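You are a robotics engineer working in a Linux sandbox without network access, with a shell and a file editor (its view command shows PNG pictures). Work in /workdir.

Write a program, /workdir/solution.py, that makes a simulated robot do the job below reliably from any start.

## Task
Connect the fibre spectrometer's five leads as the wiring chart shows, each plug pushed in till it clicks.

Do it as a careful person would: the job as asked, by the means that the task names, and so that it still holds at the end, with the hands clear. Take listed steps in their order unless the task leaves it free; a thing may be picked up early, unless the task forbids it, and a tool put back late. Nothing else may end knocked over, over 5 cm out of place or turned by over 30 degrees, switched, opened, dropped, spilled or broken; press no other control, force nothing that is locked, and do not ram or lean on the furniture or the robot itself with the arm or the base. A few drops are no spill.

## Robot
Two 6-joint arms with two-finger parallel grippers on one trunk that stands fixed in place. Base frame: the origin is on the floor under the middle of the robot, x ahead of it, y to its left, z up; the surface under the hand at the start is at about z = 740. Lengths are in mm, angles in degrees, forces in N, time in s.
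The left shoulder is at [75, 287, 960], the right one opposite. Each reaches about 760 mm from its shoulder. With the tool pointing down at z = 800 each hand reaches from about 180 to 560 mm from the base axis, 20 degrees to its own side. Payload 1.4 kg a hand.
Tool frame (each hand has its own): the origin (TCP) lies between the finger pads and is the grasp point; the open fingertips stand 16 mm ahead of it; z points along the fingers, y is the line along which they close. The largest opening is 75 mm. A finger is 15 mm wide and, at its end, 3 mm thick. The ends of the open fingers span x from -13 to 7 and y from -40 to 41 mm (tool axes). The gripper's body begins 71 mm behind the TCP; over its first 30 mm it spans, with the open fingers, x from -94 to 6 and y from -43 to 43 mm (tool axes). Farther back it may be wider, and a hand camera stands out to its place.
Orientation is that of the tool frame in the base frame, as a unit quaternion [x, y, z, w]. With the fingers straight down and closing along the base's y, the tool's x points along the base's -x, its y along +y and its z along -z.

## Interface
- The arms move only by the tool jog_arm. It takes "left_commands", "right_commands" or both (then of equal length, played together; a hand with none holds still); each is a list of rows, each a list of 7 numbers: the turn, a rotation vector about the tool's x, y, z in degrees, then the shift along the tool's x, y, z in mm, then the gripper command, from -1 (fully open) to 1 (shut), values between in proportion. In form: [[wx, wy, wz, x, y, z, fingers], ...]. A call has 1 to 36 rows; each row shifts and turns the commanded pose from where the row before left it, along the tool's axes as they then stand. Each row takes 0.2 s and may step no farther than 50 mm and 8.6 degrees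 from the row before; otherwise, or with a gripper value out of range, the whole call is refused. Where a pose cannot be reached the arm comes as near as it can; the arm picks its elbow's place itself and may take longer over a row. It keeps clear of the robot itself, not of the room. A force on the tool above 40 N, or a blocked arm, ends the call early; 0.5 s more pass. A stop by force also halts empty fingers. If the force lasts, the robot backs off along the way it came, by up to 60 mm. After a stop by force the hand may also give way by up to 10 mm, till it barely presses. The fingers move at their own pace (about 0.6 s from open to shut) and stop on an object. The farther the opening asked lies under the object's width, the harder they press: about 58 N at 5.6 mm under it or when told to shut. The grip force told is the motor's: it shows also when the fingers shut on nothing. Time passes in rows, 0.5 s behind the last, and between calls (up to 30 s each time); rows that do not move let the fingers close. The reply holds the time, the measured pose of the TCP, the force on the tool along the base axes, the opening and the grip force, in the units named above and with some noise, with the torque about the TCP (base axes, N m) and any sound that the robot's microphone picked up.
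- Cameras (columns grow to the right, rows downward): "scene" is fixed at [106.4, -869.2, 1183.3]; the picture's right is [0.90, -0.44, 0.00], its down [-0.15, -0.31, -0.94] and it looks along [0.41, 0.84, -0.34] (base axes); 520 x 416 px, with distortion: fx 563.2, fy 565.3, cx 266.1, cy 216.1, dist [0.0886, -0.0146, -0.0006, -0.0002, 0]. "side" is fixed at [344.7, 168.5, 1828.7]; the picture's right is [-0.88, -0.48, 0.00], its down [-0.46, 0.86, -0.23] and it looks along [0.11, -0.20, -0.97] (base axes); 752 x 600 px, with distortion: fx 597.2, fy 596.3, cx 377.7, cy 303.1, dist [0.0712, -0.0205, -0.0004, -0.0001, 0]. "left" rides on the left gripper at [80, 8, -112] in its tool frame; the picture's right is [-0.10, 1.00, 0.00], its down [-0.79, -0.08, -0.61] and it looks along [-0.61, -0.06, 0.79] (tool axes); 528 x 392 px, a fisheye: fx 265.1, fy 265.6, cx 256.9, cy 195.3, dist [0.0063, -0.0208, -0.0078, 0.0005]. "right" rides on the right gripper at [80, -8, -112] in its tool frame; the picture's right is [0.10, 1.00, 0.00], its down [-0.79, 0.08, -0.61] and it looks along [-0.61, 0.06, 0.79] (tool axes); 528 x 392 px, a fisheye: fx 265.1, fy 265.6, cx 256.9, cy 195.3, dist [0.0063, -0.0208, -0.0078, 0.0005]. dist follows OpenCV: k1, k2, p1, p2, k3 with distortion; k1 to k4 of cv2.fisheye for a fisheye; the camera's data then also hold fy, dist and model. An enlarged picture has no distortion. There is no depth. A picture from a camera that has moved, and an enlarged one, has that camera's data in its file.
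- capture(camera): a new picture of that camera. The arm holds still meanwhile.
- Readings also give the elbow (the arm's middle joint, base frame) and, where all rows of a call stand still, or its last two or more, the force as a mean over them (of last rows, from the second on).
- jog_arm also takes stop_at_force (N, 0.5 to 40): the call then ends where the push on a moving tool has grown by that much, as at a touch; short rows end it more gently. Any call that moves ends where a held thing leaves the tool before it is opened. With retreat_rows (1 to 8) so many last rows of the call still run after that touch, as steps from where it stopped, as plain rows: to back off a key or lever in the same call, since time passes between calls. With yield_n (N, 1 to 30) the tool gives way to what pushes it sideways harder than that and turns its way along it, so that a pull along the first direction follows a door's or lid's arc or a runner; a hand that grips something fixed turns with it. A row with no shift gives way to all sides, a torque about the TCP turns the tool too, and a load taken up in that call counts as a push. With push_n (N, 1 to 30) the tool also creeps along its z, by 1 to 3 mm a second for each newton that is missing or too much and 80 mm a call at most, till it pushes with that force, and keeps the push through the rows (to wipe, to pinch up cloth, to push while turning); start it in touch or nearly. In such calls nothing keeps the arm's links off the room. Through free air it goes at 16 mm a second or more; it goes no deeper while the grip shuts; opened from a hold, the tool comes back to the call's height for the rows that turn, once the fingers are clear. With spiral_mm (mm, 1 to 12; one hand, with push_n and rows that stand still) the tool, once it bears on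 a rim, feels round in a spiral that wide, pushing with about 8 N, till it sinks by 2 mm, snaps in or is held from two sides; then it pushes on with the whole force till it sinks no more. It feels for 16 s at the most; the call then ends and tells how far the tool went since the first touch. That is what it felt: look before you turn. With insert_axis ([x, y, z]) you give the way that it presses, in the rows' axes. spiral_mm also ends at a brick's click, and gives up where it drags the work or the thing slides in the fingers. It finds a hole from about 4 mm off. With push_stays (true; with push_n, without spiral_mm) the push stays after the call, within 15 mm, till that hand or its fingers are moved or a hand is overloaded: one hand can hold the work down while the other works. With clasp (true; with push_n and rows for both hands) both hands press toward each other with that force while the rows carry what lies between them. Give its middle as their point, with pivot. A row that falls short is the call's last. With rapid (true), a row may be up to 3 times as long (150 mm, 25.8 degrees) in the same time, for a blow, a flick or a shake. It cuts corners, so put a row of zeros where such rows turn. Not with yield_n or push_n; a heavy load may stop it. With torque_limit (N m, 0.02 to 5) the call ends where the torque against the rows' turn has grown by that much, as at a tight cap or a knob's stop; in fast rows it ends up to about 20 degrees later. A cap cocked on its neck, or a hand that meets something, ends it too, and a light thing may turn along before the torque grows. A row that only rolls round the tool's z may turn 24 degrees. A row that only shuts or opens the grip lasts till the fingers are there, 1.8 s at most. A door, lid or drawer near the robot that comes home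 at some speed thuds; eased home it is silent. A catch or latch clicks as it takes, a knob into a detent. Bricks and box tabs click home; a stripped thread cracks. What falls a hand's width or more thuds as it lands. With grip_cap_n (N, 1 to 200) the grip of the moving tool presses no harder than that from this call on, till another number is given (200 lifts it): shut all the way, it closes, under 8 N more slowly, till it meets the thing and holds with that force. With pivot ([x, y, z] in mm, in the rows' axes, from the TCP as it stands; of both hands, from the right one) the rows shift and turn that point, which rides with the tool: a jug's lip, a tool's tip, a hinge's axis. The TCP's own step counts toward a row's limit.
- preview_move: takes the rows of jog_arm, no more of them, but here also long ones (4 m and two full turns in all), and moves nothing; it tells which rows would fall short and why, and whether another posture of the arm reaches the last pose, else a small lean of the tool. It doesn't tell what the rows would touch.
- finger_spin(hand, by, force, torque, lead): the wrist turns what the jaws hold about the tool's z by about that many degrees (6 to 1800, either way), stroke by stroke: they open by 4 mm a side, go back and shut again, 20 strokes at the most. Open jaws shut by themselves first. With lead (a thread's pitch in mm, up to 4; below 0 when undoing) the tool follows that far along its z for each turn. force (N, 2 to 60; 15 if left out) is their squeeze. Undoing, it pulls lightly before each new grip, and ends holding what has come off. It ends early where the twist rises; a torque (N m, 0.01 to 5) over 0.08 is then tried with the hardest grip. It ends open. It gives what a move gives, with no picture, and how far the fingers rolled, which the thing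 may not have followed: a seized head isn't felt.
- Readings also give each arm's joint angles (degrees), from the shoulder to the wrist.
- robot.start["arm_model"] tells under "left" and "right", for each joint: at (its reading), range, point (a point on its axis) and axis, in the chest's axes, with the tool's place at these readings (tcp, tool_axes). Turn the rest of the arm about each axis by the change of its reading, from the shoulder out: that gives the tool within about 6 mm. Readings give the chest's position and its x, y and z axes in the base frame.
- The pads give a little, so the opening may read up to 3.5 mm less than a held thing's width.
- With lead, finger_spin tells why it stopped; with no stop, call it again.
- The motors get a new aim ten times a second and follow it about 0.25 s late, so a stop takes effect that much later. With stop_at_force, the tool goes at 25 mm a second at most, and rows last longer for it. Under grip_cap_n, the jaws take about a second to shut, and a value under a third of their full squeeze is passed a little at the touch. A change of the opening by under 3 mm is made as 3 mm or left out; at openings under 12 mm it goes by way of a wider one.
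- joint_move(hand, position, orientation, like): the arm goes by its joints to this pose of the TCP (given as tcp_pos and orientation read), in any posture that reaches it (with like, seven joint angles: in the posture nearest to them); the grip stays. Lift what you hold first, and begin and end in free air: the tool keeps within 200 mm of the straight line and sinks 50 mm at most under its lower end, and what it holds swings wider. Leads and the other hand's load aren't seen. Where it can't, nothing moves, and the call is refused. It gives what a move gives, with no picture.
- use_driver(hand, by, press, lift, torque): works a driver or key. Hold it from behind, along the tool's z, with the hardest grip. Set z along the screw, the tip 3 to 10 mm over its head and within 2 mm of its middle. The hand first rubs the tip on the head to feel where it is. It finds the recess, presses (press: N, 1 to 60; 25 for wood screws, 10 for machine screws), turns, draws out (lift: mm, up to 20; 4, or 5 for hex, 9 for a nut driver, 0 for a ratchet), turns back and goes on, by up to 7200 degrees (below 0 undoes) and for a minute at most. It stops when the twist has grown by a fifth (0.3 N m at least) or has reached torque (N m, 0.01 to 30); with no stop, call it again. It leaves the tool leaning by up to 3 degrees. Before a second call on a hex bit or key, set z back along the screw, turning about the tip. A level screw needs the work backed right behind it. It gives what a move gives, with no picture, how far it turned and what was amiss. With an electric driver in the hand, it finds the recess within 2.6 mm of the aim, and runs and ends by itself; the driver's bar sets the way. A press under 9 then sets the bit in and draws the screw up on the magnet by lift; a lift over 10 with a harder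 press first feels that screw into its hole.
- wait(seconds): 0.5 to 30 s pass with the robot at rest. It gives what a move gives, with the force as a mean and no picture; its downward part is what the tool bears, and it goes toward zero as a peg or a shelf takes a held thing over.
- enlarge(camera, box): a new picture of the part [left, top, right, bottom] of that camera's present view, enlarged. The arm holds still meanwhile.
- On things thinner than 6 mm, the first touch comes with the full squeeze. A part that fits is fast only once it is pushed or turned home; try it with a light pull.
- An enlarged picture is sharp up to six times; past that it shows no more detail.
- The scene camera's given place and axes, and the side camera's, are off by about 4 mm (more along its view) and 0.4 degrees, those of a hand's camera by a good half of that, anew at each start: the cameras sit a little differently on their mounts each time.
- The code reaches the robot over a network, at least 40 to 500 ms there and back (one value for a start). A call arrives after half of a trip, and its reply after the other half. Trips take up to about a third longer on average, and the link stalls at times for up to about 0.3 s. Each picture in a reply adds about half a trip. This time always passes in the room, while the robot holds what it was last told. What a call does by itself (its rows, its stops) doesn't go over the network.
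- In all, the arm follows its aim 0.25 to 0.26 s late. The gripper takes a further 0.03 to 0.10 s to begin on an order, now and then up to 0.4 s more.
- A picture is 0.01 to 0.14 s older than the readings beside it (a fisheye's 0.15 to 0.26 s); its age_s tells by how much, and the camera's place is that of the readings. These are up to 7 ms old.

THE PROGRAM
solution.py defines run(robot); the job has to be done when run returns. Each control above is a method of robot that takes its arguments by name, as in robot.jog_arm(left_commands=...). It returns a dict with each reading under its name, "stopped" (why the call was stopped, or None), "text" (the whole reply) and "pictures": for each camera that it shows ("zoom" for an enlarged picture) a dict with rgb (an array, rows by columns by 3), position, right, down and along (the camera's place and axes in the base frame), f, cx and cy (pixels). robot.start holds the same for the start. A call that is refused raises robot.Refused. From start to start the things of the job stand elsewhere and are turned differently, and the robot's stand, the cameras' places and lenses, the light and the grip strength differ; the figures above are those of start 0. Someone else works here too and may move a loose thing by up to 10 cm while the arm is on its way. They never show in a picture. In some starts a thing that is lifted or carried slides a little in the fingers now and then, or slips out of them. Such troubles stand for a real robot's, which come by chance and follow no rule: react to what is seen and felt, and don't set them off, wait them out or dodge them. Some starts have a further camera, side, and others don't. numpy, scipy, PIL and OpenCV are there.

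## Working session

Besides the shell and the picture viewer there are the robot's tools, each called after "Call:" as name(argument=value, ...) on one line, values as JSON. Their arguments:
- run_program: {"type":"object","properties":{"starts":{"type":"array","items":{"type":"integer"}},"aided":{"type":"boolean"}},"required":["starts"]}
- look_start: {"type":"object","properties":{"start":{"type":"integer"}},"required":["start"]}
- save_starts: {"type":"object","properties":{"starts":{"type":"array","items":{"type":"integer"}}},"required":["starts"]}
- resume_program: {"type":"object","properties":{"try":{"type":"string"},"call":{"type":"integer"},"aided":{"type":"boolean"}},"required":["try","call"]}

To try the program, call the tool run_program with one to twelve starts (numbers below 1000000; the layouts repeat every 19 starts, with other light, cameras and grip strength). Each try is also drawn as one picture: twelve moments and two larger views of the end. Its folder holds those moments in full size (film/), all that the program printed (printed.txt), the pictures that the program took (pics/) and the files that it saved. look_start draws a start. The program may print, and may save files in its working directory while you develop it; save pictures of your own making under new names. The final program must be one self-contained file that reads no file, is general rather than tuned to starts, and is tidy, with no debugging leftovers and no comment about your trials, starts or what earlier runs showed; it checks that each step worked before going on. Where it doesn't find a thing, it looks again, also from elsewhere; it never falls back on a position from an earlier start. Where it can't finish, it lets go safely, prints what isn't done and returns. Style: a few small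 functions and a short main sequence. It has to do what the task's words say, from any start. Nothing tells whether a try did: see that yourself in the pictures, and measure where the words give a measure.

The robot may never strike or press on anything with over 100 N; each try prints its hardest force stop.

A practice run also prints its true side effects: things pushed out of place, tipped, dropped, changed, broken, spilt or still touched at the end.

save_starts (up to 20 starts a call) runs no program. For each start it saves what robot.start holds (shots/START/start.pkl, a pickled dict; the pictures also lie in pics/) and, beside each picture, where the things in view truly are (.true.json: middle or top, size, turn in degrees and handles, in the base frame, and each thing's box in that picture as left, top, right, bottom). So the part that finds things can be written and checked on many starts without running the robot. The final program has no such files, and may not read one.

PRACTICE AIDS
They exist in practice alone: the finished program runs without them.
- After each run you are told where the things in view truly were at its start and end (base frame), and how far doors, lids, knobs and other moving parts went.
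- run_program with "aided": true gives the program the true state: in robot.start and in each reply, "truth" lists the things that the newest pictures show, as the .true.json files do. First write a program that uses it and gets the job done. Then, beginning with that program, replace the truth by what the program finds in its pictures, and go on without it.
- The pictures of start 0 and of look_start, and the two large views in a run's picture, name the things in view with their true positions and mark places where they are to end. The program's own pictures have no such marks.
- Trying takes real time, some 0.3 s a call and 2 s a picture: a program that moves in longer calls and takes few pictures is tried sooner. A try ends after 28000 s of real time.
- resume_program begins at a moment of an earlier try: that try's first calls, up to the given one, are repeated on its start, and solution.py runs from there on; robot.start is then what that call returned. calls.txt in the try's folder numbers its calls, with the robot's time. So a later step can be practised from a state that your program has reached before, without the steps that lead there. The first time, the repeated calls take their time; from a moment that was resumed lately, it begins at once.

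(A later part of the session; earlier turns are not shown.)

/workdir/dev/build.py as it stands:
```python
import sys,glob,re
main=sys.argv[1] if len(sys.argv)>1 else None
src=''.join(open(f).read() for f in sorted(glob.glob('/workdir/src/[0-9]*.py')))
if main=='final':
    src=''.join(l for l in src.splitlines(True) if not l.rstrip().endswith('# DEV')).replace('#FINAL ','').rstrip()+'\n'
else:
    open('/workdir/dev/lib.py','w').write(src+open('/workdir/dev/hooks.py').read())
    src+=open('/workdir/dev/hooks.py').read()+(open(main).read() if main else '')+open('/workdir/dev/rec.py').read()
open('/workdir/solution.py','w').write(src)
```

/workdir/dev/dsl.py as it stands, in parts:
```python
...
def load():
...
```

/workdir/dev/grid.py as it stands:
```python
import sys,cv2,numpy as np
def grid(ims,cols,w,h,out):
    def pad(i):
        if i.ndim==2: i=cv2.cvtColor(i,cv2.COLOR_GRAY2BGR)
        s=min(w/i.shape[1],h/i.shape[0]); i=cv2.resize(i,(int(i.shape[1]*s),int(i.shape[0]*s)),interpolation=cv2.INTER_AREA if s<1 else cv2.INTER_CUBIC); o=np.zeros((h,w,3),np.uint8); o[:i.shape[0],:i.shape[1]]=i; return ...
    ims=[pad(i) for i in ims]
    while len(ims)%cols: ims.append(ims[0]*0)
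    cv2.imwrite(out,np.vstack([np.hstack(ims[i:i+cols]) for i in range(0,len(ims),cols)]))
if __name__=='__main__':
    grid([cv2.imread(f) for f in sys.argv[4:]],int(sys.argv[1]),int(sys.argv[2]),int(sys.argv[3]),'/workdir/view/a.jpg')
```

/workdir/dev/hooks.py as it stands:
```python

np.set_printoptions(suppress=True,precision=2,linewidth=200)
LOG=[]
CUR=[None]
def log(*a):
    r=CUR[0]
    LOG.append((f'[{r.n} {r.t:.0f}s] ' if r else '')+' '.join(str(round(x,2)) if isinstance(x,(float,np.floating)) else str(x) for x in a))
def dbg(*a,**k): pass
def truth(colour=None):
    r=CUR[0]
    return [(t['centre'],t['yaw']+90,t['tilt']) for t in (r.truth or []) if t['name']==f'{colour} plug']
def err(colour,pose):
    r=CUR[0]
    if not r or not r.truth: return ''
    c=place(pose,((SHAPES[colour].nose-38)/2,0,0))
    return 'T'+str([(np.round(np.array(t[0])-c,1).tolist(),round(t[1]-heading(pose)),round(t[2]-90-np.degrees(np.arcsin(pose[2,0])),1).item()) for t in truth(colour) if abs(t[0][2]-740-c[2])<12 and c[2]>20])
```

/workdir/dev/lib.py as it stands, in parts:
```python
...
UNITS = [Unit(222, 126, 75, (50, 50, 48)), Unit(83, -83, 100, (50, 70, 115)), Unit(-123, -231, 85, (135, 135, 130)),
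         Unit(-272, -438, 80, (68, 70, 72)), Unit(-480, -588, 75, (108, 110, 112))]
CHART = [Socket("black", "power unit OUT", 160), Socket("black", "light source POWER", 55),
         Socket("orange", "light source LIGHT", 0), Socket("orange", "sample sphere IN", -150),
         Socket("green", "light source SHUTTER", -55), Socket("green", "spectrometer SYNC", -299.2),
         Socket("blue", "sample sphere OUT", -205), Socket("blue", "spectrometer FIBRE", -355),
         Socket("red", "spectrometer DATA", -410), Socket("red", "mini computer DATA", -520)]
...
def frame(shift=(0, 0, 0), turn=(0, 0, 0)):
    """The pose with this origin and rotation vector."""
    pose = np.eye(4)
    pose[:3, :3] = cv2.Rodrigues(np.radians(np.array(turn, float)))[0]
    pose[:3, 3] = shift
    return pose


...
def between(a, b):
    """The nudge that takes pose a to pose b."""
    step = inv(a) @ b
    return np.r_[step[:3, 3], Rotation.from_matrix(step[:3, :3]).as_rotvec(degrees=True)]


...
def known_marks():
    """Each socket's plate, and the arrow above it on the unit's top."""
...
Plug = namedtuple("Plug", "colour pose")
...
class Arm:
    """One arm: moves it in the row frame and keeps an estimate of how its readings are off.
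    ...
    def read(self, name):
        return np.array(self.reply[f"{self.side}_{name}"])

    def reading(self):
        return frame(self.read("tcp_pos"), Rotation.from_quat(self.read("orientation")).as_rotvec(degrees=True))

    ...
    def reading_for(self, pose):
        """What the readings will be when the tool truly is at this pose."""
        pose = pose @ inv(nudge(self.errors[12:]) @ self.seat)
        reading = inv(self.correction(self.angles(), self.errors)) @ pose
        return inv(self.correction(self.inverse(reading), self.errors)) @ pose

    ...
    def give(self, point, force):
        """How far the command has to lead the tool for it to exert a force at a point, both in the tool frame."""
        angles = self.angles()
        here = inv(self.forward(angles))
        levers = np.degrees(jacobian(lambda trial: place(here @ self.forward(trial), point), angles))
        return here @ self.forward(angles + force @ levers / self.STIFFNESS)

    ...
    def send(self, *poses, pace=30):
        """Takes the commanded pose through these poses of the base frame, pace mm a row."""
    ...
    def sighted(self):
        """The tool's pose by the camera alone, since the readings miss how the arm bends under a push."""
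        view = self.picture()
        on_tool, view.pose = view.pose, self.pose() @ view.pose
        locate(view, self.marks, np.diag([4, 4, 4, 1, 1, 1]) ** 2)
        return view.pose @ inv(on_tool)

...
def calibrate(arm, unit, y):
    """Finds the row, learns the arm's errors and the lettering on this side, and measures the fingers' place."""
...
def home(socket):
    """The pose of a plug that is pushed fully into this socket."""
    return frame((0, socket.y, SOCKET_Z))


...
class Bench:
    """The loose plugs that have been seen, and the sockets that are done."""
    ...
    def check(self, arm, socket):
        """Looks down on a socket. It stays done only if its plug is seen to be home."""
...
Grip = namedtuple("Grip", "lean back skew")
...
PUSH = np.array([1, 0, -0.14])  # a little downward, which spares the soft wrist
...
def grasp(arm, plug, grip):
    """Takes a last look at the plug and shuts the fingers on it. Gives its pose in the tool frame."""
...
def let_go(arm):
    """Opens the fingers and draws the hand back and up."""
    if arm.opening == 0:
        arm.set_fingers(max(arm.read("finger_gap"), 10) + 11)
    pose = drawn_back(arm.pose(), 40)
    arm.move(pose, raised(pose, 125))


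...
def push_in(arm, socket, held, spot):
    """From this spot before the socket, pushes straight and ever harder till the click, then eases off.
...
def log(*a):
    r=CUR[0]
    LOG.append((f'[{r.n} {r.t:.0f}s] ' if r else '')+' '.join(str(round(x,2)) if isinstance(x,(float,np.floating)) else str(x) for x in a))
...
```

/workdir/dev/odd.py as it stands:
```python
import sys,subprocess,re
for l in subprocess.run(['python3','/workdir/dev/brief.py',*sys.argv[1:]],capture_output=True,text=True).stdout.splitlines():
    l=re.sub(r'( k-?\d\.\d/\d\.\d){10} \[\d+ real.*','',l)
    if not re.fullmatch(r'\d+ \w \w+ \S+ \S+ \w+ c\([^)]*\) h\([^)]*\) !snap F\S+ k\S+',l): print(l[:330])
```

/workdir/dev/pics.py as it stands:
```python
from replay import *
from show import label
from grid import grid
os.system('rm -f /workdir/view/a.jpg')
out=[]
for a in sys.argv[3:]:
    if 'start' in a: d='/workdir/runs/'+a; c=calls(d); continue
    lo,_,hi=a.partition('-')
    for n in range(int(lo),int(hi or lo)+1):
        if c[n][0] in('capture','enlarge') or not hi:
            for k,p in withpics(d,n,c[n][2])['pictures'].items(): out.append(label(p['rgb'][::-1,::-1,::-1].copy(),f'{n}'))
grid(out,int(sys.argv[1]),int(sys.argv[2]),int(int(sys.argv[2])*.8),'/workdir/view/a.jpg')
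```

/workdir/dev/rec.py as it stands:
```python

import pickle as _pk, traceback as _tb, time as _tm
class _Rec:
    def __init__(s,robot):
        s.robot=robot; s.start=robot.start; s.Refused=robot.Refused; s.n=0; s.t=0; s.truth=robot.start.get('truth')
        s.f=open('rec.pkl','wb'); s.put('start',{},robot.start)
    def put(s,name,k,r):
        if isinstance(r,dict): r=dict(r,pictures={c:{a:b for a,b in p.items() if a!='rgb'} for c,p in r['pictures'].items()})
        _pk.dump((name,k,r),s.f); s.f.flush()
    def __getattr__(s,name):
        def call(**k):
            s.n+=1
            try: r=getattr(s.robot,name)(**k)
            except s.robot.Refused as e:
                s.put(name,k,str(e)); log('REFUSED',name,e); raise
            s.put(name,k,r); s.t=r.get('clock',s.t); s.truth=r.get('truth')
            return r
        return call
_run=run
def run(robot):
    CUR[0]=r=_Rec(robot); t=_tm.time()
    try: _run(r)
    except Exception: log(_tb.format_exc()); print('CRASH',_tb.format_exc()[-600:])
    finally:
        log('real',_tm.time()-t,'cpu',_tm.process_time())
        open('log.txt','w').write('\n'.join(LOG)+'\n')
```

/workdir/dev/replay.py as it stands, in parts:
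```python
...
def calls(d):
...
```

```bash
cd /workdir/dev; cat replay.py; python3 - <<'E'
from replay import *
c=calls('/workdir/runs/018_start32')
for n in (0,540,541,586,587,590,591,598,601,634,635):
    r=c[n][2]
    print(n,c[n][0],[{k:v for k,v in t.items() if k not in('box','boxes')} for t in (r.get('truth') or []) if t['name']=='orange plug'])
E
python3 pics.py 4 330 018_start32 537-550 584-602 633-635
```

```text
import pickle,cv2,sys,os,numpy as np
def calls(d):
    out=[]
    with open(d+'/rec.pkl','rb') as f:
        while True:
            try: out.append(pickle.load(f))
            except EOFError: break
    n=-1; ids=sorted({int(f.split('_')[0]) for f in os.listdir(d+'/pics')})
    for _,_,r in out:
        if isinstance(r,dict) and r['pictures']: n+=1; r['_n']=ids[min(n,len(ids)-1)]
    return out
def withpics(d,i,r):
    r=dict(r,pictures={c:dict(p,rgb=cv2.imread(f'{d}/pics/{r["_n"]:03d}_{c}.png')[...,::-1].copy()) for c,p in r['pictures'].items()}); return r
class End(BaseException): pass
class Replay:
    class Refused(Exception): pass
    def __init__(s,d,stop=10**9):
        s.d=d; s.c=calls(d); s.start=withpics(d,0,s.c[0][2]); s.n=0; s.t=0; s.truth=None; s.stop=stop
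    def __getattr__(s,name):
        def call(**k):
            s.n+=1
            if s.n>=min(len(s.c),s.stop): raise End('end')
            n,k0,r=s.c[s.n]
            if n!=name: raise End(f'diverged at {s.n}: {name} vs {n}')
            if isinstance(r,str): raise s.Refused(r)
            s.t=r.get('clock',s.t); s.truth=r.get('truth')
            return withpics(s.d,s.n,r)
        return call
def module(path):
    import types; m=types.ModuleType('sol'); exec(compile(open(path).read(),path,'exec'),m.__dict__); return m
def replay(d,m,stop=10**9):
    m.CUR[0]=r=Replay(d,stop)
    try: m._run(r)
    except End as e: m.log(e)
    return r
0 start [{'name': 'orange plug', 'centre': [459.0, 224.0, 746.0], 'size': [13.0, 13.0, 52.0], 'yaw': -102.0, 'tilt': 90, 'foot_top_z': [740.0, 753.0]}, {'name': 'orange plug', 'centre': [439.0, 130.0, 746.0], 'size': [13.0, 13.0, 52.0], 'yaw': -102.0, 'tilt': 90, 'foot_top_z': [740.0, 753.0]}]
540 capture [{'name': 'orange plug', 'centre': [407.0, 240.0, 746.0], 'size': [13.0, 13.0, 52.0], 'yaw': -90.0, 'tilt': 90, 'foot_top_z': [740.0, 753.0]}, {'name': 'orange plug', 'centre': [439.0, 130.0, 746.0], 'size': [13.0, 13.0, 52.0], 'yaw': -102.0, 'tilt': 90, 'foot_top_z': [740.0, 753.0]}]
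541 enlarge [{'name': 'orange plug', 'centre': [407.0, 240.0, 746.0], 'size': [13.0, 13.0, 52.0], 'yaw': -90.0, 'tilt': 90, 'foot_top_z': [740.0, 753.0]}, {'name': 'orange plug', 'centre': [439.0, 130.0, 746.0], 'size': [13.0, 13.0, 52.0], 'yaw': -102.0, 'tilt': 90, 'foot_top_z': [740.0, 753.0]}]
586 preview_move [{'name': 'orange plug', 'centre': [408.0, 238.0, 746.0], 'size': [13.0, 13.0, 52.0], 'yaw': -43.0, 'tilt': 90, 'foot_top_z': [740.0, 753.0]}, {'name': 'orange plug', 'centre': [493.0, -15.0, 780.0], 'size': [13.0, 13.0, 52.0], 'yaw': -90.0, 'tilt': 89, 'foot_top_z': [773.0, 787.0]}]
587 preview_move [{'name': 'orange plug', 'centre': [408.0, 238.0, 746.0], 'size': [13.0, 13.0, 52.0], 'yaw': -43.0, 'tilt': 90, 'foot_top_z': [740.0, 753.0]}, {'name': 'orange plug', 'centre': [493.0, -15.0, 780.0], 'size': [13.0, 13.0, 52.0], 'yaw': -90.0, 'tilt': 89, 'foot_top_z': [773.0, 787.0]}]
590 capture [{'name': 'orange plug', 'centre': [408.0, 238.0, 746.0], 'size': [13.0, 13.0, 52.0], 'yaw': -43.0, 'tilt': 90, 'foot_top_z': [740.0, 753.0]}, {'name': 'orange plug', 'centre': [493.0, -15.0, 780.0], 'size': [13.0, 13.0, 52.0], 'yaw': -90.0, 'tilt': 89, 'foot_top_z': [773.0, 787.0]}]
591 enlarge [{'name': 'orange plug', 'centre': [408.0, 238.0, 746.0], 'size': [13.0, 13.0, 52.0], 'yaw': -43.0, 'tilt': 90, 'foot_top_z': [740.0, 753.0]}, {'name': 'orange plug', 'centre': [493.0, -15.0, 780.0], 'size': [13.0, 13.0, 52.0], 'yaw': -90.0, 'tilt': 89, 'foot_top_z': [773.0, 787.0]}]
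598 enlarge [{'name': 'orange plug', 'centre': [391.0, 133.0, 798.0], 'size': [13.0, 13.0, 52.0], 'yaw': -90.0, 'tilt': 50, 'foot_top_z': [776.0, 819.0]}, {'name': 'orange plug', 'centre': [493.0, -15.0, 780.0], 'size': [13.0, 13.0, 52.0], 'yaw': -90.0, 'tilt': 90, 'foot_top_z': [773.0, 787.0]}]
601 enlarge [{'name': 'orange plug', 'centre': [376.0, 115.0, 795.0], 'size': [13.0, 13.0, 52.0], 'yaw': -90.0, 'tilt': 51, 'foot_top_z': [774.0, 817.0]}, {'name': 'orange plug', 'centre': [493.0, -15.0, 780.0], 'size': [13.0, 13.0, 52.0], 'yaw': -90.0, 'tilt': 90, 'foot_top_z': [773.0, 787.0]}]
634 capture [{'name': 'orange plug', 'centre': [491.0, 135.0, 780.0], 'size': [13.0, 13.0, 52.0], 'yaw': -90.0, 'tilt': 90, 'foot_top_z': [773.0, 787.0]}, {'name': 'orange plug', 'centre': [493.0, -15.0, 780.0], 'size': [13.0, 13.0, 52.0], 'yaw': -90.0, 'tilt': 90, 'foot_top_z': [773.0, 787.0]}]
635 enlarge [{'name': 'orange plug', 'centre': [491.0, 135.0, 780.0], 'size': [13.0, 13.0, 52.0], 'yaw': -90.0, 'tilt': 90, 'foot_top_z': [773.0, 787.0]}, {'name': 'orange plug', 'centre': [493.0, -15.0, 780.0], 'size': [13.0, 13.0, 52.0], 'yaw': -90.0, 'tilt': 90, 'foot_top_z': [773.0, 787.0]}]
```

View /workdir/view/a.jpg

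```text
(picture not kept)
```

```bash
cd /workdir; python3 dev/odd.py 017_start5 018_start19 018_start46 018_start31 018_start37 | cut -c1-300
```

```text
017_start5
371 l orange (-65,93,47) G46,0,0 LIGHT c(1,-0,0 1.0) h(0,1.2,-1 0.7) F24@0.4(-31,7) k-0.1/1.0
416 l orange (-14,0,-0) G60,-3,0 LIGHT F33@-0.3(-29,1) k0.0/1.0
460 r blue (-33,-312,-9) G30,0,0 SHIFT c(1,-0,-0 1.0)
477 r green (-51,-208,7) G46,0,0 SYNC c(1,1,-0 1.0) h(-0,-0.6,-1 0.7) F15@-10.5(-22,7) h(0,-0.0,-0 0.7) !snap F12@2.2(-12,1) k0.1/1.0
544 r blue (-110,-279,2) G46,0,0 OUT c(3,0,-0 0.9) h(0,-0.9,-0 0.6) !snap F21@3.4(-22,3) k0.3/1.0 k-2.5/0.1 [630 wider 2 [-1.08 0.75 0.67 -0.14 0.01 0.02]]
018_start19
436 l orange (-156,-62,1) G46,0,0 IN c(2,-0,0 0.9) h(0,-0.5,-2 0.4) !None stopped in row 3 (left hand): the force on the tool pas h(-2,0.5,-1 0.6) [480 resync [ 6.08 -3.26 -3.82 0.77 1.78 1.03]] F27@1.7(-32,4) k-1.1/0.9
514 l orange (-15,-150,0) G60,-3,0 IN !snap F9@-1.2(-13,3) k-1.1/1.0
541 r blue (-103,-283,19) G46,0,0 OUT c(2,1,0 0.9) h(1,-0.3,-1 0.5) !snap F12@3.2(-13,-0) k0.1/0.9 k-
018_start46
363 l orange (-135,60,13) G40,0,0 LIGHT c(3,0,-0 0.7) h(-1,0.6,-2 0.4) h(-1,0.5,-2 0.5) F21@1.0(-20,-1) k-2.7/0.9
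409 l orange (-17,0,0) G60,-3,0 LIGHT !snap F9@-1.6(-13,4) k-1.5/0.8
440 l orange (-112,-34,18) G30,0,0 SHIFT c(-0,0,-0 1.0)
571 l blue (-71,-288,1) G30,0,0 SHIFT c(1,-0,0 1.0)
018_start31
456 l orange (-96,-79,-21) G30,0,0 SHIFT c(2,-0,-0 0.9)
519 l orange (-119,-115,-23) G46,0,0 IN c(1,-0,-0 0.8) h(0,3.9,3 0.3) h(0,3.9,3 0.3) h(0,3.9,3 0.3) [542 FAILED the orange plug has slipped]
546 l orange (-96,-111,-4) G46,4,0 IN c(3,-1,-0 0.7) h(1,0.9,-0 0.6) [563 resync [ -3.76 -15.76 1. 3.4 -1.07 -2.24]] F0@-13.7(-4,1) h(1,-0.1,-1 0.6) [578 resync [ -2.13 -10.21 -1.07 2.47 0.21 0.12]] F0@-12.9(-2,-0) h(0,-0.1,-0 0.5) [593 resync [ 0.91 -7.09 -0.98 2.22 0.04 -0.28]] F0@-13.4(-4,0) h(0,
018_start37
480 r orange (-157,-136,-14) G46,0,0 IN c(2,0,-0 0.9) h(-0,-8.6,-1 0.0) h(-0,0.5,-6 0.1) h(-0,-8.4,-3 0.0) [507 FAILED the orange plug has slipped]
519 r orange (-134,-141,4) G46,4,0 IN c(2,-0,-1 0.8) h(1,2.2,9 0.1) h(0,2.4,6 0.3) h(2,3.9,5 0.3) [546 FAILED the orange plug has slipped]
554 r orange (-128,-145,1) G40,0,0 IN c(1,-0,-0 0.9) h(1,-0.5,-1 0.7) !snap F15@1.9(-17,2) k-0.1/1.0 k-
```

```bash
cd /workdir/dev; python3 pics.py 5 270 017_start5 368-369 374-374 381-383 415-416 018_start19 433-434 439-439 445-448 513-514 018_start46 359-361 366-366 373-375 408-409 018_start31 515-517 522-522 528-531 549-550 018_start37 476-478 483-483 490-493
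```

```text
(no output)
```

View /workdir/view/a.jpg

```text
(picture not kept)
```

```bash
cd /workdir; sed -n '/^\[371 /,/^\[461 /p' runs/017_start5/log.txt | cut -c1-130 | head -40; sed -n 410,420p runs/017_start5/calls.txt | cut -c1-150; cat dev/x_prev.py | head -20; cd dev; python3 - <<'E'
from replay import *
c=calls('/workdir/runs/017_start5')
print(c[0][2].keys())
for n in range(392,412):
    r=c[n][2]
    if c[n][0]=='jog_arm': print(n,r.get('heard'),r['text'][:100].replace('\n',' | '))
last=None
for n in range(0,380):
    r=c[n][2]
    T=[(t['centre'],t['yaw'],t['tilt'],t['foot_top_z']) for t in (r.get('truth') or []) if t['name']=='orange plug']
    if T!=last and len(T)==2: print(n,T); last=T
E
```

```text
[371 595s] seen orange [-65.    91.81] [-55.63 103.45   6.6    0.45   1.04  46.54] 1.0 T[]
[371 595s] STEP left orange [-65.25  93.29   6.79] 46.55 Grip(lean=46, back=0, skew=0) Socket(colour='orange', name='light source 
[375 602s] close [ 1.35 -0.05 -0.43 -0.32 -0.6   0.31] 1.0 T[]
[379 611s] grasp [0.5  0.34 0.04 0.17 0.29 0.11] 11.9 [-1.72 -0.29  1.62]
[382 617s] hand [ 0.33  0.08  1.25 -0.05 -1.02  0.08] 0.71 11.9 T[([555.3, 235.9, 741.5], 0, -0.2)]
[393 633s] F 0 [-12.07   0.17   0.75   0.02   0.05  -0.12] [-1.97 -0.1   0.56] 2 T[([554.1, 234.8, 740.2], 0, 0.0), ([567.1, 84.8,
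[395 636s] F 3 [-10.44   0.32   0.3    0.1    0.36   0.06] [-2.9   0.04 -1.92] 12 T[([554.4, 234.7, 739.6], 0, -0.6), ([565.4, 84.
[397 639s] F 6 [-8.76  0.3   0.24  0.29  0.31  0.02] [-5.92  0.3   0.95] 23 T[([554.8, 234.7, 739.7], 0, 0.3), ([563.8, 84.7, 739.
[399 642s] F 9 [-5.78  0.3   0.14  0.22 -0.13 -0.02] [-8.09  0.61 -0.71] 33 T[([554.8, 234.7, 739.9], 0, -0.1), ([560.8, 84.7, 739
[401 645s] F 12 [-4.18  0.27  0.17  0.17  0.13  0.11] [-13.58   0.52   2.13] 46 T[([554.2, 234.8, 739.8], 0, 0.1), ([559.2, 84.8, 
[403 648s] F 15 [-3.22  0.25  0.22  0.17  0.37  0.16] [-14.63   0.31   0.69] 57 T[([554.2, 234.8, 739.7], 0, -0.6), ([558.2, 84.8,
[405 650s] F 18 [-1.09  0.28  0.19 -0.13  0.27 -0.01] [-15.51   0.09   0.75] 68 T[([554.1, 234.7, 739.8], 0, 0.3), ([556.1, 84.7, 
[407 653s] F 21 [ 0.49  0.26  0.12  0.08 -0.11  0.05] [-23.34   0.     2.29] 80 T[([554.5, 234.8, 739.9], 0, -0.1), ([554.5, 84.8,
[409 656s] F 24 [0.44 0.25 0.12 0.13 0.35 0.03] [-30.71   0.33   7.43] 92 T[([554.6, 234.8, 739.8], 0, -0.7), ([554.6, 84.8, 739.8
[410 660s] eased [-1.46 -0.33  0.66]
[416 668s] check light source LIGHT [-0.07  0.09  0.01  0.14 -0.05 -0.25] 1.0
[416 668s] STEP left orange [-14.07   0.15  40.  ] -0.25 Grip(lean=60, back=-3, skew=0) Socket(colour='orange', name='light source
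[423 683s] grasp [-0.14  0.59 -0.78 -0.11 -0.1  -0.09] 12.2 [-1.76  0.05  1.37]
[425 684s] F 0 [-0.38  0.03 -0.77  0.44  0.61  0.11] [-8.41  1.03  4.14] 3 T[([555.4, 235.0, 740.6], 0, 0.6), ([555.4, 85.0, 740.6
[427 687s] F 3 [-0.36  0.07 -0.79  0.39  0.62  0.07] [-4.65  0.09  1.5 ] 10 T[([555.4, 234.9, 740.7], 0, 0.6), ([555.4, 84.9, 740.
[429 690s] F 6 [-0.36  0.11 -0.78  0.26  0.75 -0.02] [-9.96  0.51  2.35] 18 T[([555.4, 234.9, 740.6], 0, 0.7), ([555.4, 84.9, 740.
[431 692s] F 9 [-0.37  0.13 -0.78  0.32  0.79  0.01] [-12.92   0.88   2.08] 27 T[([555.4, 234.9, 740.6], 0, 0.8), ([555.4, 84.9, 7
[433 695s] F 12 [-0.35  0.14 -0.79  0.35  0.72  0.05] [-14.38   0.19   2.55] 35 T[([555.4, 234.9, 740.6], 0, 0.7), ([555.4, 84.9, 
[435 698s] F 15 [-0.34  0.17 -0.81  0.22  0.71 -0.03] [-17.48  -0.09   3.54] 43 T[([555.3, 234.8, 740.7], 0, 0.7), ([555.3, 84.8, 
[437 700s] F 18 [-0.33  0.17 -0.81  0.21  0.74  0.  ] [-22.24   1.24   3.69] 52 T[([555.3, 234.8, 740.7], 0, 0.7), ([555.3, 84.8, 
[439 703s] F 21 [-0.35  0.18 -0.82  0.29  0.82  0.01] [-24.91   0.4    3.12] 60 T[([555.3, 234.8, 740.6], 0, 0.8), ([555.3, 84.8, 
[441 706s] F 24 [-0.33  0.19 -0.83  0.33  0.83  0.01] [-24.19   0.86   5.19] 69 T[([555.3, 234.8, 740.7], 0, 0.8), ([555.3, 84.8, 
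[443 708s] F 27 [-0.34  0.17 -0.84  0.14  0.75  0.06] [-24.57   0.3    3.4 ] 77 T[([555.3, 234.8, 740.7], 0, 0.8), ([555.3, 84.8, 
[445 711s] F 30 [-0.33  0.18 -0.84  0.11  0.76  0.03] [-28.86   0.13   0.6 ] 85 T[([555.3, 234.8, 740.7], 0, 0.8), ([555.3, 84.8, 
[447 713s] F 33 [-0.31  0.19 -0.84  0.08  0.74  0.  ] [-29.15  -0.51   1.29] 93 T[([555.3, 234.8, 740.7], 0, 0.7), ([555.3, 84.8, 
[448 718s] eased [ 0.49 -0.29 -1.75]
[454 726s] check light source LIGHT [ 0.04  0.14  0.02 -0.34 -0.04 -0.32] 1.0
[459 738s] seen black [  -3.   -344.29] [  -0.79 -345.19    6.39    0.14   10.44  179.65] 0.38 T[]
[460 738s] seen blue [ -31.   -312.29] [ -19.3  -313.76    6.16   -0.21    0.52   -8.7 ] 0.98 T[]
[460 738s] STEP right blue [ -33.14 -311.64    6.28] -8.71 Grip(lean=30, back=0, skew=0) None
[464 745s] close [ 1.45 -0.28 -0.13 -0.86 -1.15 -0.09] 0.96 T[]
[468 754s] grasp [-0.68  0.14  0.08 -0.1   0.03 -0.24] 12.2 [-1.96 -0.97  0.37]
[477 768s] seen green [ -49.   -206.97] [ -37.18 -205.68    5.43   -2.68   -0.56    7.45] 0.97 T[]
[477 768s] STEP right green [ -51.06 -207.5     5.34] 7.46 Grip(lean=46, back=0, skew=0) Socket(colour='green', name='spectrometer
[481 775s] close [ 0.95  0.94  0.69  0.16 -0.89 -0.12] 1.0 T[]
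410 660.3 s jog_arm
411 662.1 s jog_arm
412 664.4 s jog_arm
413 666.8 s jog_arm
414 668.3 s wait
415 668.9 s capture
416 669.9 s enlarge
417 673.5 s jog_arm
418 675.0 s wait
419 675.5 s capture
420 677.6 s jog_arm

def run(robot):
    arms=[Arm(robot,s,[]) for s in ('left','right')]
    park(arms[1]); a=arms[0]; a.send(tool_pose((400,150,900),38))
    for lean,z in ((46,750),(40,810),(5,812),(10,940)):
      for yaw in (-40,0,40):
        for x in (250,300,350,400):
            line=''
            for y in (-100,-30,40,110,200,290,400):
                p=tool_pose((x,y,z),lean,yaw); q=a.inverse(p)
                ok=norm(between(p,a.forward(q)))<1 and q[2]>50 and abs(a.limits-q[:,None]).min()>4
                if not ok: line+=' -'; continue
                s=between(a.command,p); r=a.call('preview_move',left_commands=[[*s[3:].tolist(),*s[:3].tolist(),-1]])
                line+=' B' if 'body' in r['text'] else ' X' if 'short by' in r['text'] else ' o'
                log('T',lean,z,yaw,x,y,q,{k:v for k,v in r.items()})
            log('MAP',lean,z,yaw,x,line)
dict_keys(['stopped', 'text', 'clock', 'left_tcp_pos', 'left_orientation', 'left_ft_force', 'left_wrist_torque', 'left_finger_gap', 'left_gripper_force', 'left_joint angles', 'left_elbow', 'right_tcp_pos', 'right_orientation', 'right_ft_force', 'right_wrist_torque', 'right_finger_gap', 'right_gripper_force', 'right_joint angles', 'right_elbow', 'chest position', 'chest axes', 'truth', 'pictures', 'arm_model', '_n'])
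392 None clock: 633.4 | left_tcp_pos: [521.3, 232.4, 800.7] | left_orientation: [0.008, 0.911, 0.004, 0.413] | left
394 None clock: 636.3 | left_tcp_pos: [523.7, 232.9, 801.4] | left_orientation: [0.007, 0.911, 0.006, 0.412] | left
396 None clock: 639.1 | left_tcp_pos: [525.8, 233.2, 801.5] | left_orientation: [0.008, 0.911, 0.007, 0.413] | left
398 None clock: 641.9 | left_tcp_pos: [529.2, 233.4, 801.9] | left_orientation: [0.007, 0.908, 0.007, 0.418] | left
400 None clock: 644.8 | left_tcp_pos: [531.7, 233.5, 802.3] | left_orientation: [0.006, 0.909, 0.007, 0.416] | left
402 None clock: 647.7 | left_tcp_pos: [533.3, 233.9, 803.0] | left_orientation: [0.005, 0.909, 0.008, 0.416] | left
404 None clock: 650.5 | left_tcp_pos: [535.8, 234.3, 803.6] | left_orientation: [0.005, 0.908, 0.006, 0.418] | left
406 None clock: 653.4 | left_tcp_pos: [538.2, 234.5, 804.0] | left_orientation: [0.006, 0.907, 0.007, 0.422] | left
408 None clock: 656.3 | left_tcp_pos: [538.8, 234.5, 803.9] | left_orientation: [0.006, 0.908, 0.008, 0.419] | left
410 None clock: 660.3 | left_tcp_pos: [534.3, 232.9, 800.6] | left_orientation: [0.008, 0.911, 0.006, 0.412] | left
411 None clock: 662.1 | left_tcp_pos: [538.4, 231.9, 804.1] | left_orientation: [0.008, 0.907, 0.004, 0.421] | left
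0 [([490.0, 333.0, 746.0], -84.0, 90, [740.0, 753.0]), ([499.0, 237.0, 746.0], -84.0, 90, [740.0, 753.0])]
290 [([490.0, 333.0, 746.0], -84.0, 90, [740.0, 753.0]), ([500.0, 235.0, 747.0], -84.0, 90, [740.0, 753.0])]
291 [([490.0, 333.0, 746.0], -84.0, 90, [740.0, 753.0]), ([471.0, 234.0, 799.0], -84.0, 90, [793.0, 806.0])]
292 [([491.0, 330.0, 746.0], -58.0, 90, [740.0, 753.0]), ([444.0, 86.0, 799.0], -90.0, 49, [777.0, 821.0])]
294 [([491.0, 330.0, 746.0], -57.0, 90, [740.0, 753.0]), ([506.0, 85.0, 780.0], -90.0, 90, [774.0, 787.0])]
297 [([491.0, 330.0, 746.0], -57.0, 90, [740.0, 753.0]), ([515.0, 85.0, 780.0], -90.0, 90, [774.0, 787.0])]
298 [([491.0, 330.0, 746.0], -56.0, 90, [740.0, 753.0]), ([519.0, 85.0, 781.0], -90.0, 90, [774.0, 787.0])]
301 [([491.0, 330.0, 746.0], -55.0, 90, [740.0, 753.0]), ([524.0, 86.0, 779.0], -90.0, 89, [772.0, 786.0])]
302 [([491.0, 330.0, 746.0], -55.0, 90, [740.0, 753.0]), ([527.0, 85.0, 781.0], -90.0, 89, [774.0, 788.0])]
303 [([491.0, 330.0, 746.0], -54.0, 90, [740.0, 753.0]), ([530.0, 85.0, 780.0], -90.0, 89, [773.0, 786.0])]
305 [([491.0, 330.0, 746.0], -54.0, 90, [740.0, 753.0]), ([533.0, 85.0, 780.0], -91.0, 90, [773.0, 787.0])]
307 [([491.0, 330.0, 746.0], -54.0, 90, [740.0, 753.0]), ([536.0, 85.0, 780.0], -91.0, 90, [773.0, 787.0])]
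309 [([491.0, 330.0, 746.0], -53.0, 90, [740.0, 753.0]), ([538.0, 85.0, 780.0], -90.0, 90, [773.0, 787.0])]
311 [([491.0, 330.0, 746.0], -53.0, 90, [740.0, 753.0]), ([540.0, 85.0, 780.0], -90.0, 90, [773.0, 787.0])]
313 [([491.0, 330.0, 746.0], -52.0, 90, [740.0, 753.0]), ([543.0, 85.0, 780.0], -90.0, 90, [773.0, 787.0])]
316 [([491.0, 330.0, 746.0], -51.0, 90, [740.0, 753.0]), ([543.0, 85.0, 780.0], -90.0, 90, [773.0, 787.0])]
335 [([491.0, 330.0, 746.0], -43.0, 90, [740.0, 753.0]), ([543.0, 85.0, 780.0], -90.0, 90, [773.0, 787.0])]
336 [([491.0, 329.0, 746.0], -43.0, 90, [740.0, 753.0]), ([543.0, 85.0, 780.0], -90.0, 90, [773.0, 787.0])]
379 [([492.0, 328.0, 747.0], -43.0, 90, [740.0, 753.0]), ([543.0, 85.0, 780.0], -90.0, 90, [773.0, 787.0])]
```

```bash
cd /workdir; python3 - <<'E'
import pickle
s=pickle.load(open('runs/017_start5/rec.pkl','rb'))[2]
open('dev/x_pull.py','w').write('''
def run(robot):
    log(list(robot.start), list(robot.start['pictures']))
    st=dict(robot.wait(seconds=0.5)); st['arm_model']=%r
    st['pictures']={s:robot.capture(camera=s)['pictures'][s] for s in ('left','right')}; robot.start=st
    marks, bench = known_marks(), Bench()
    arms = [Arm(robot, side, marks) for side in ("left", "right")]; arm=arms[0]
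    calibrate(arm, UNITS[1], 230)
    for socket in (CHART[2],CHART[3]):
        plug=Plug('orange',home(socket)); arm.sounds=''
        held=grasp(arm,plug,Grip(50,0,0)); trail=inv(arm.reading()) @ arm.command
        for force in list(range(0,-30,-2)):
            arm.send(arm.reading_for(home(socket) @ inv(held)) @ trail @ arm.give(held[:3, 3], held[:3, :3] @ PUSH * force),pace=10)
            off = between(home(socket), arm.sighted() @ held)
            log('P',force,off,arm.read('mean force'),arm.sounds)
            if off[0]<-5: break
        arm.send(arm.reading_for(home(socket) @ frame((off[0],0,0)) @ inv(held)) @ trail,pace=10); arm.sounds=''
        push_in(arm,socket,held,off[:3])
        let_go(arm); bench.check(arm,socket)
'''%s['arm_model'])
E
python3 dev/build.py dev/x_pull.py && python3 dev/lint.py
```

```text
unused []
```

Call:
resume_program(try="017_start5", call=416)

```text
start 5: the program ran to its end; ended at 702 s after 18 calls; force stops 0; side effects: none; picture: runs/019_start5/film.png
truly, at the start (base frame, mm): power lead middle [286.0, 291.0, 742.0]; black plug middle [351.0, 400.0, 746.0], turned -53.0 degrees; black plug middle [409.0, 323.0, 746.0], turned -53.0 degrees; fibre lead middle [377.0, 286.0, 743.0]; orange plug middle [490.0, 333.0, 746.0], turned -84.0 degrees; orange plug middle [499.0, 237.0, 746.0], turned -84.0 degrees; shutter lead middle [377.0, 49.0, 743.0]; green plug middle [484.0, 122.0, 746.0], turned -78.0 degrees; green plug middle [504.0, 28.0, 746.0], turned -78.0 degrees; fibre lead middle [403.0, -123.0, 743.0]; blue plug middle [524.0, -78.0, 746.0], turned -91.0 degrees; blue plug middle [522.0, -174.0, 746.0], turned -91.0 degrees; data lead middle [353.0, -276.0, 743.0]; red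 plug middle [447.0, -191.0, 746.0], turned -70.0 degrees; red plug middle [480.0, -281.0, 746.0], turned -70.0 degrees
truly, at the end (base frame, mm): power lead middle [371.0, 275.0, 748.0]; black plug middle [351.0, 401.0, 746.0], turned -37.0 degrees; black plug middle [539.0, 290.0, 780.0], turned -90.0 degrees; fibre lead middle [429.0, 167.0, 758.0]; orange plug middle [543.0, 235.0, 780.0], turned -90.0 degrees; orange plug middle [543.0, 85.0, 780.0], turned -90.0 degrees; shutter lead middle [409.0, 102.0, 749.0]; green plug middle [542.0, 180.0, 780.0], turned -90.0 degrees; green plug middle [505.0, 28.0, 746.0], turned -82.0 degrees; fibre lead middle [416.0, -93.0, 751.0]; blue plug middle [524.0, -77.0, 746.0], turned -99.0 degrees; blue plug middle [542.0, -120.0, 780.0], turned -89.0 degrees; data lead middle [425.0, -235.0, 758.0]; red plug middle [540.0, -175.0, 780.0], turned -90.0 degrees; red plug middle [539.0, -285.0, 780.0], turned -90.0 degrees
CRASH Traceback (most recent call last):
  File "solution.py", line 1221, in run
    try: _run(r)
         ~~~~^^^
  File "solution.py", line 1188, in run
    calibrate(arm, UNITS[1], 230)
    ~~~~~~~~~^^^^^^^^^^^^^^^^^^^^
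  File "solution.py", line 695, in calibrate
    arm.find_row(unit, y)
    ~~~~~~~~~~~~^^^^^^^^^
  File "solution.py", line 652, in find_row
    raise Failed("the units were not found")
<run_path>.Failed: the units were not found
```

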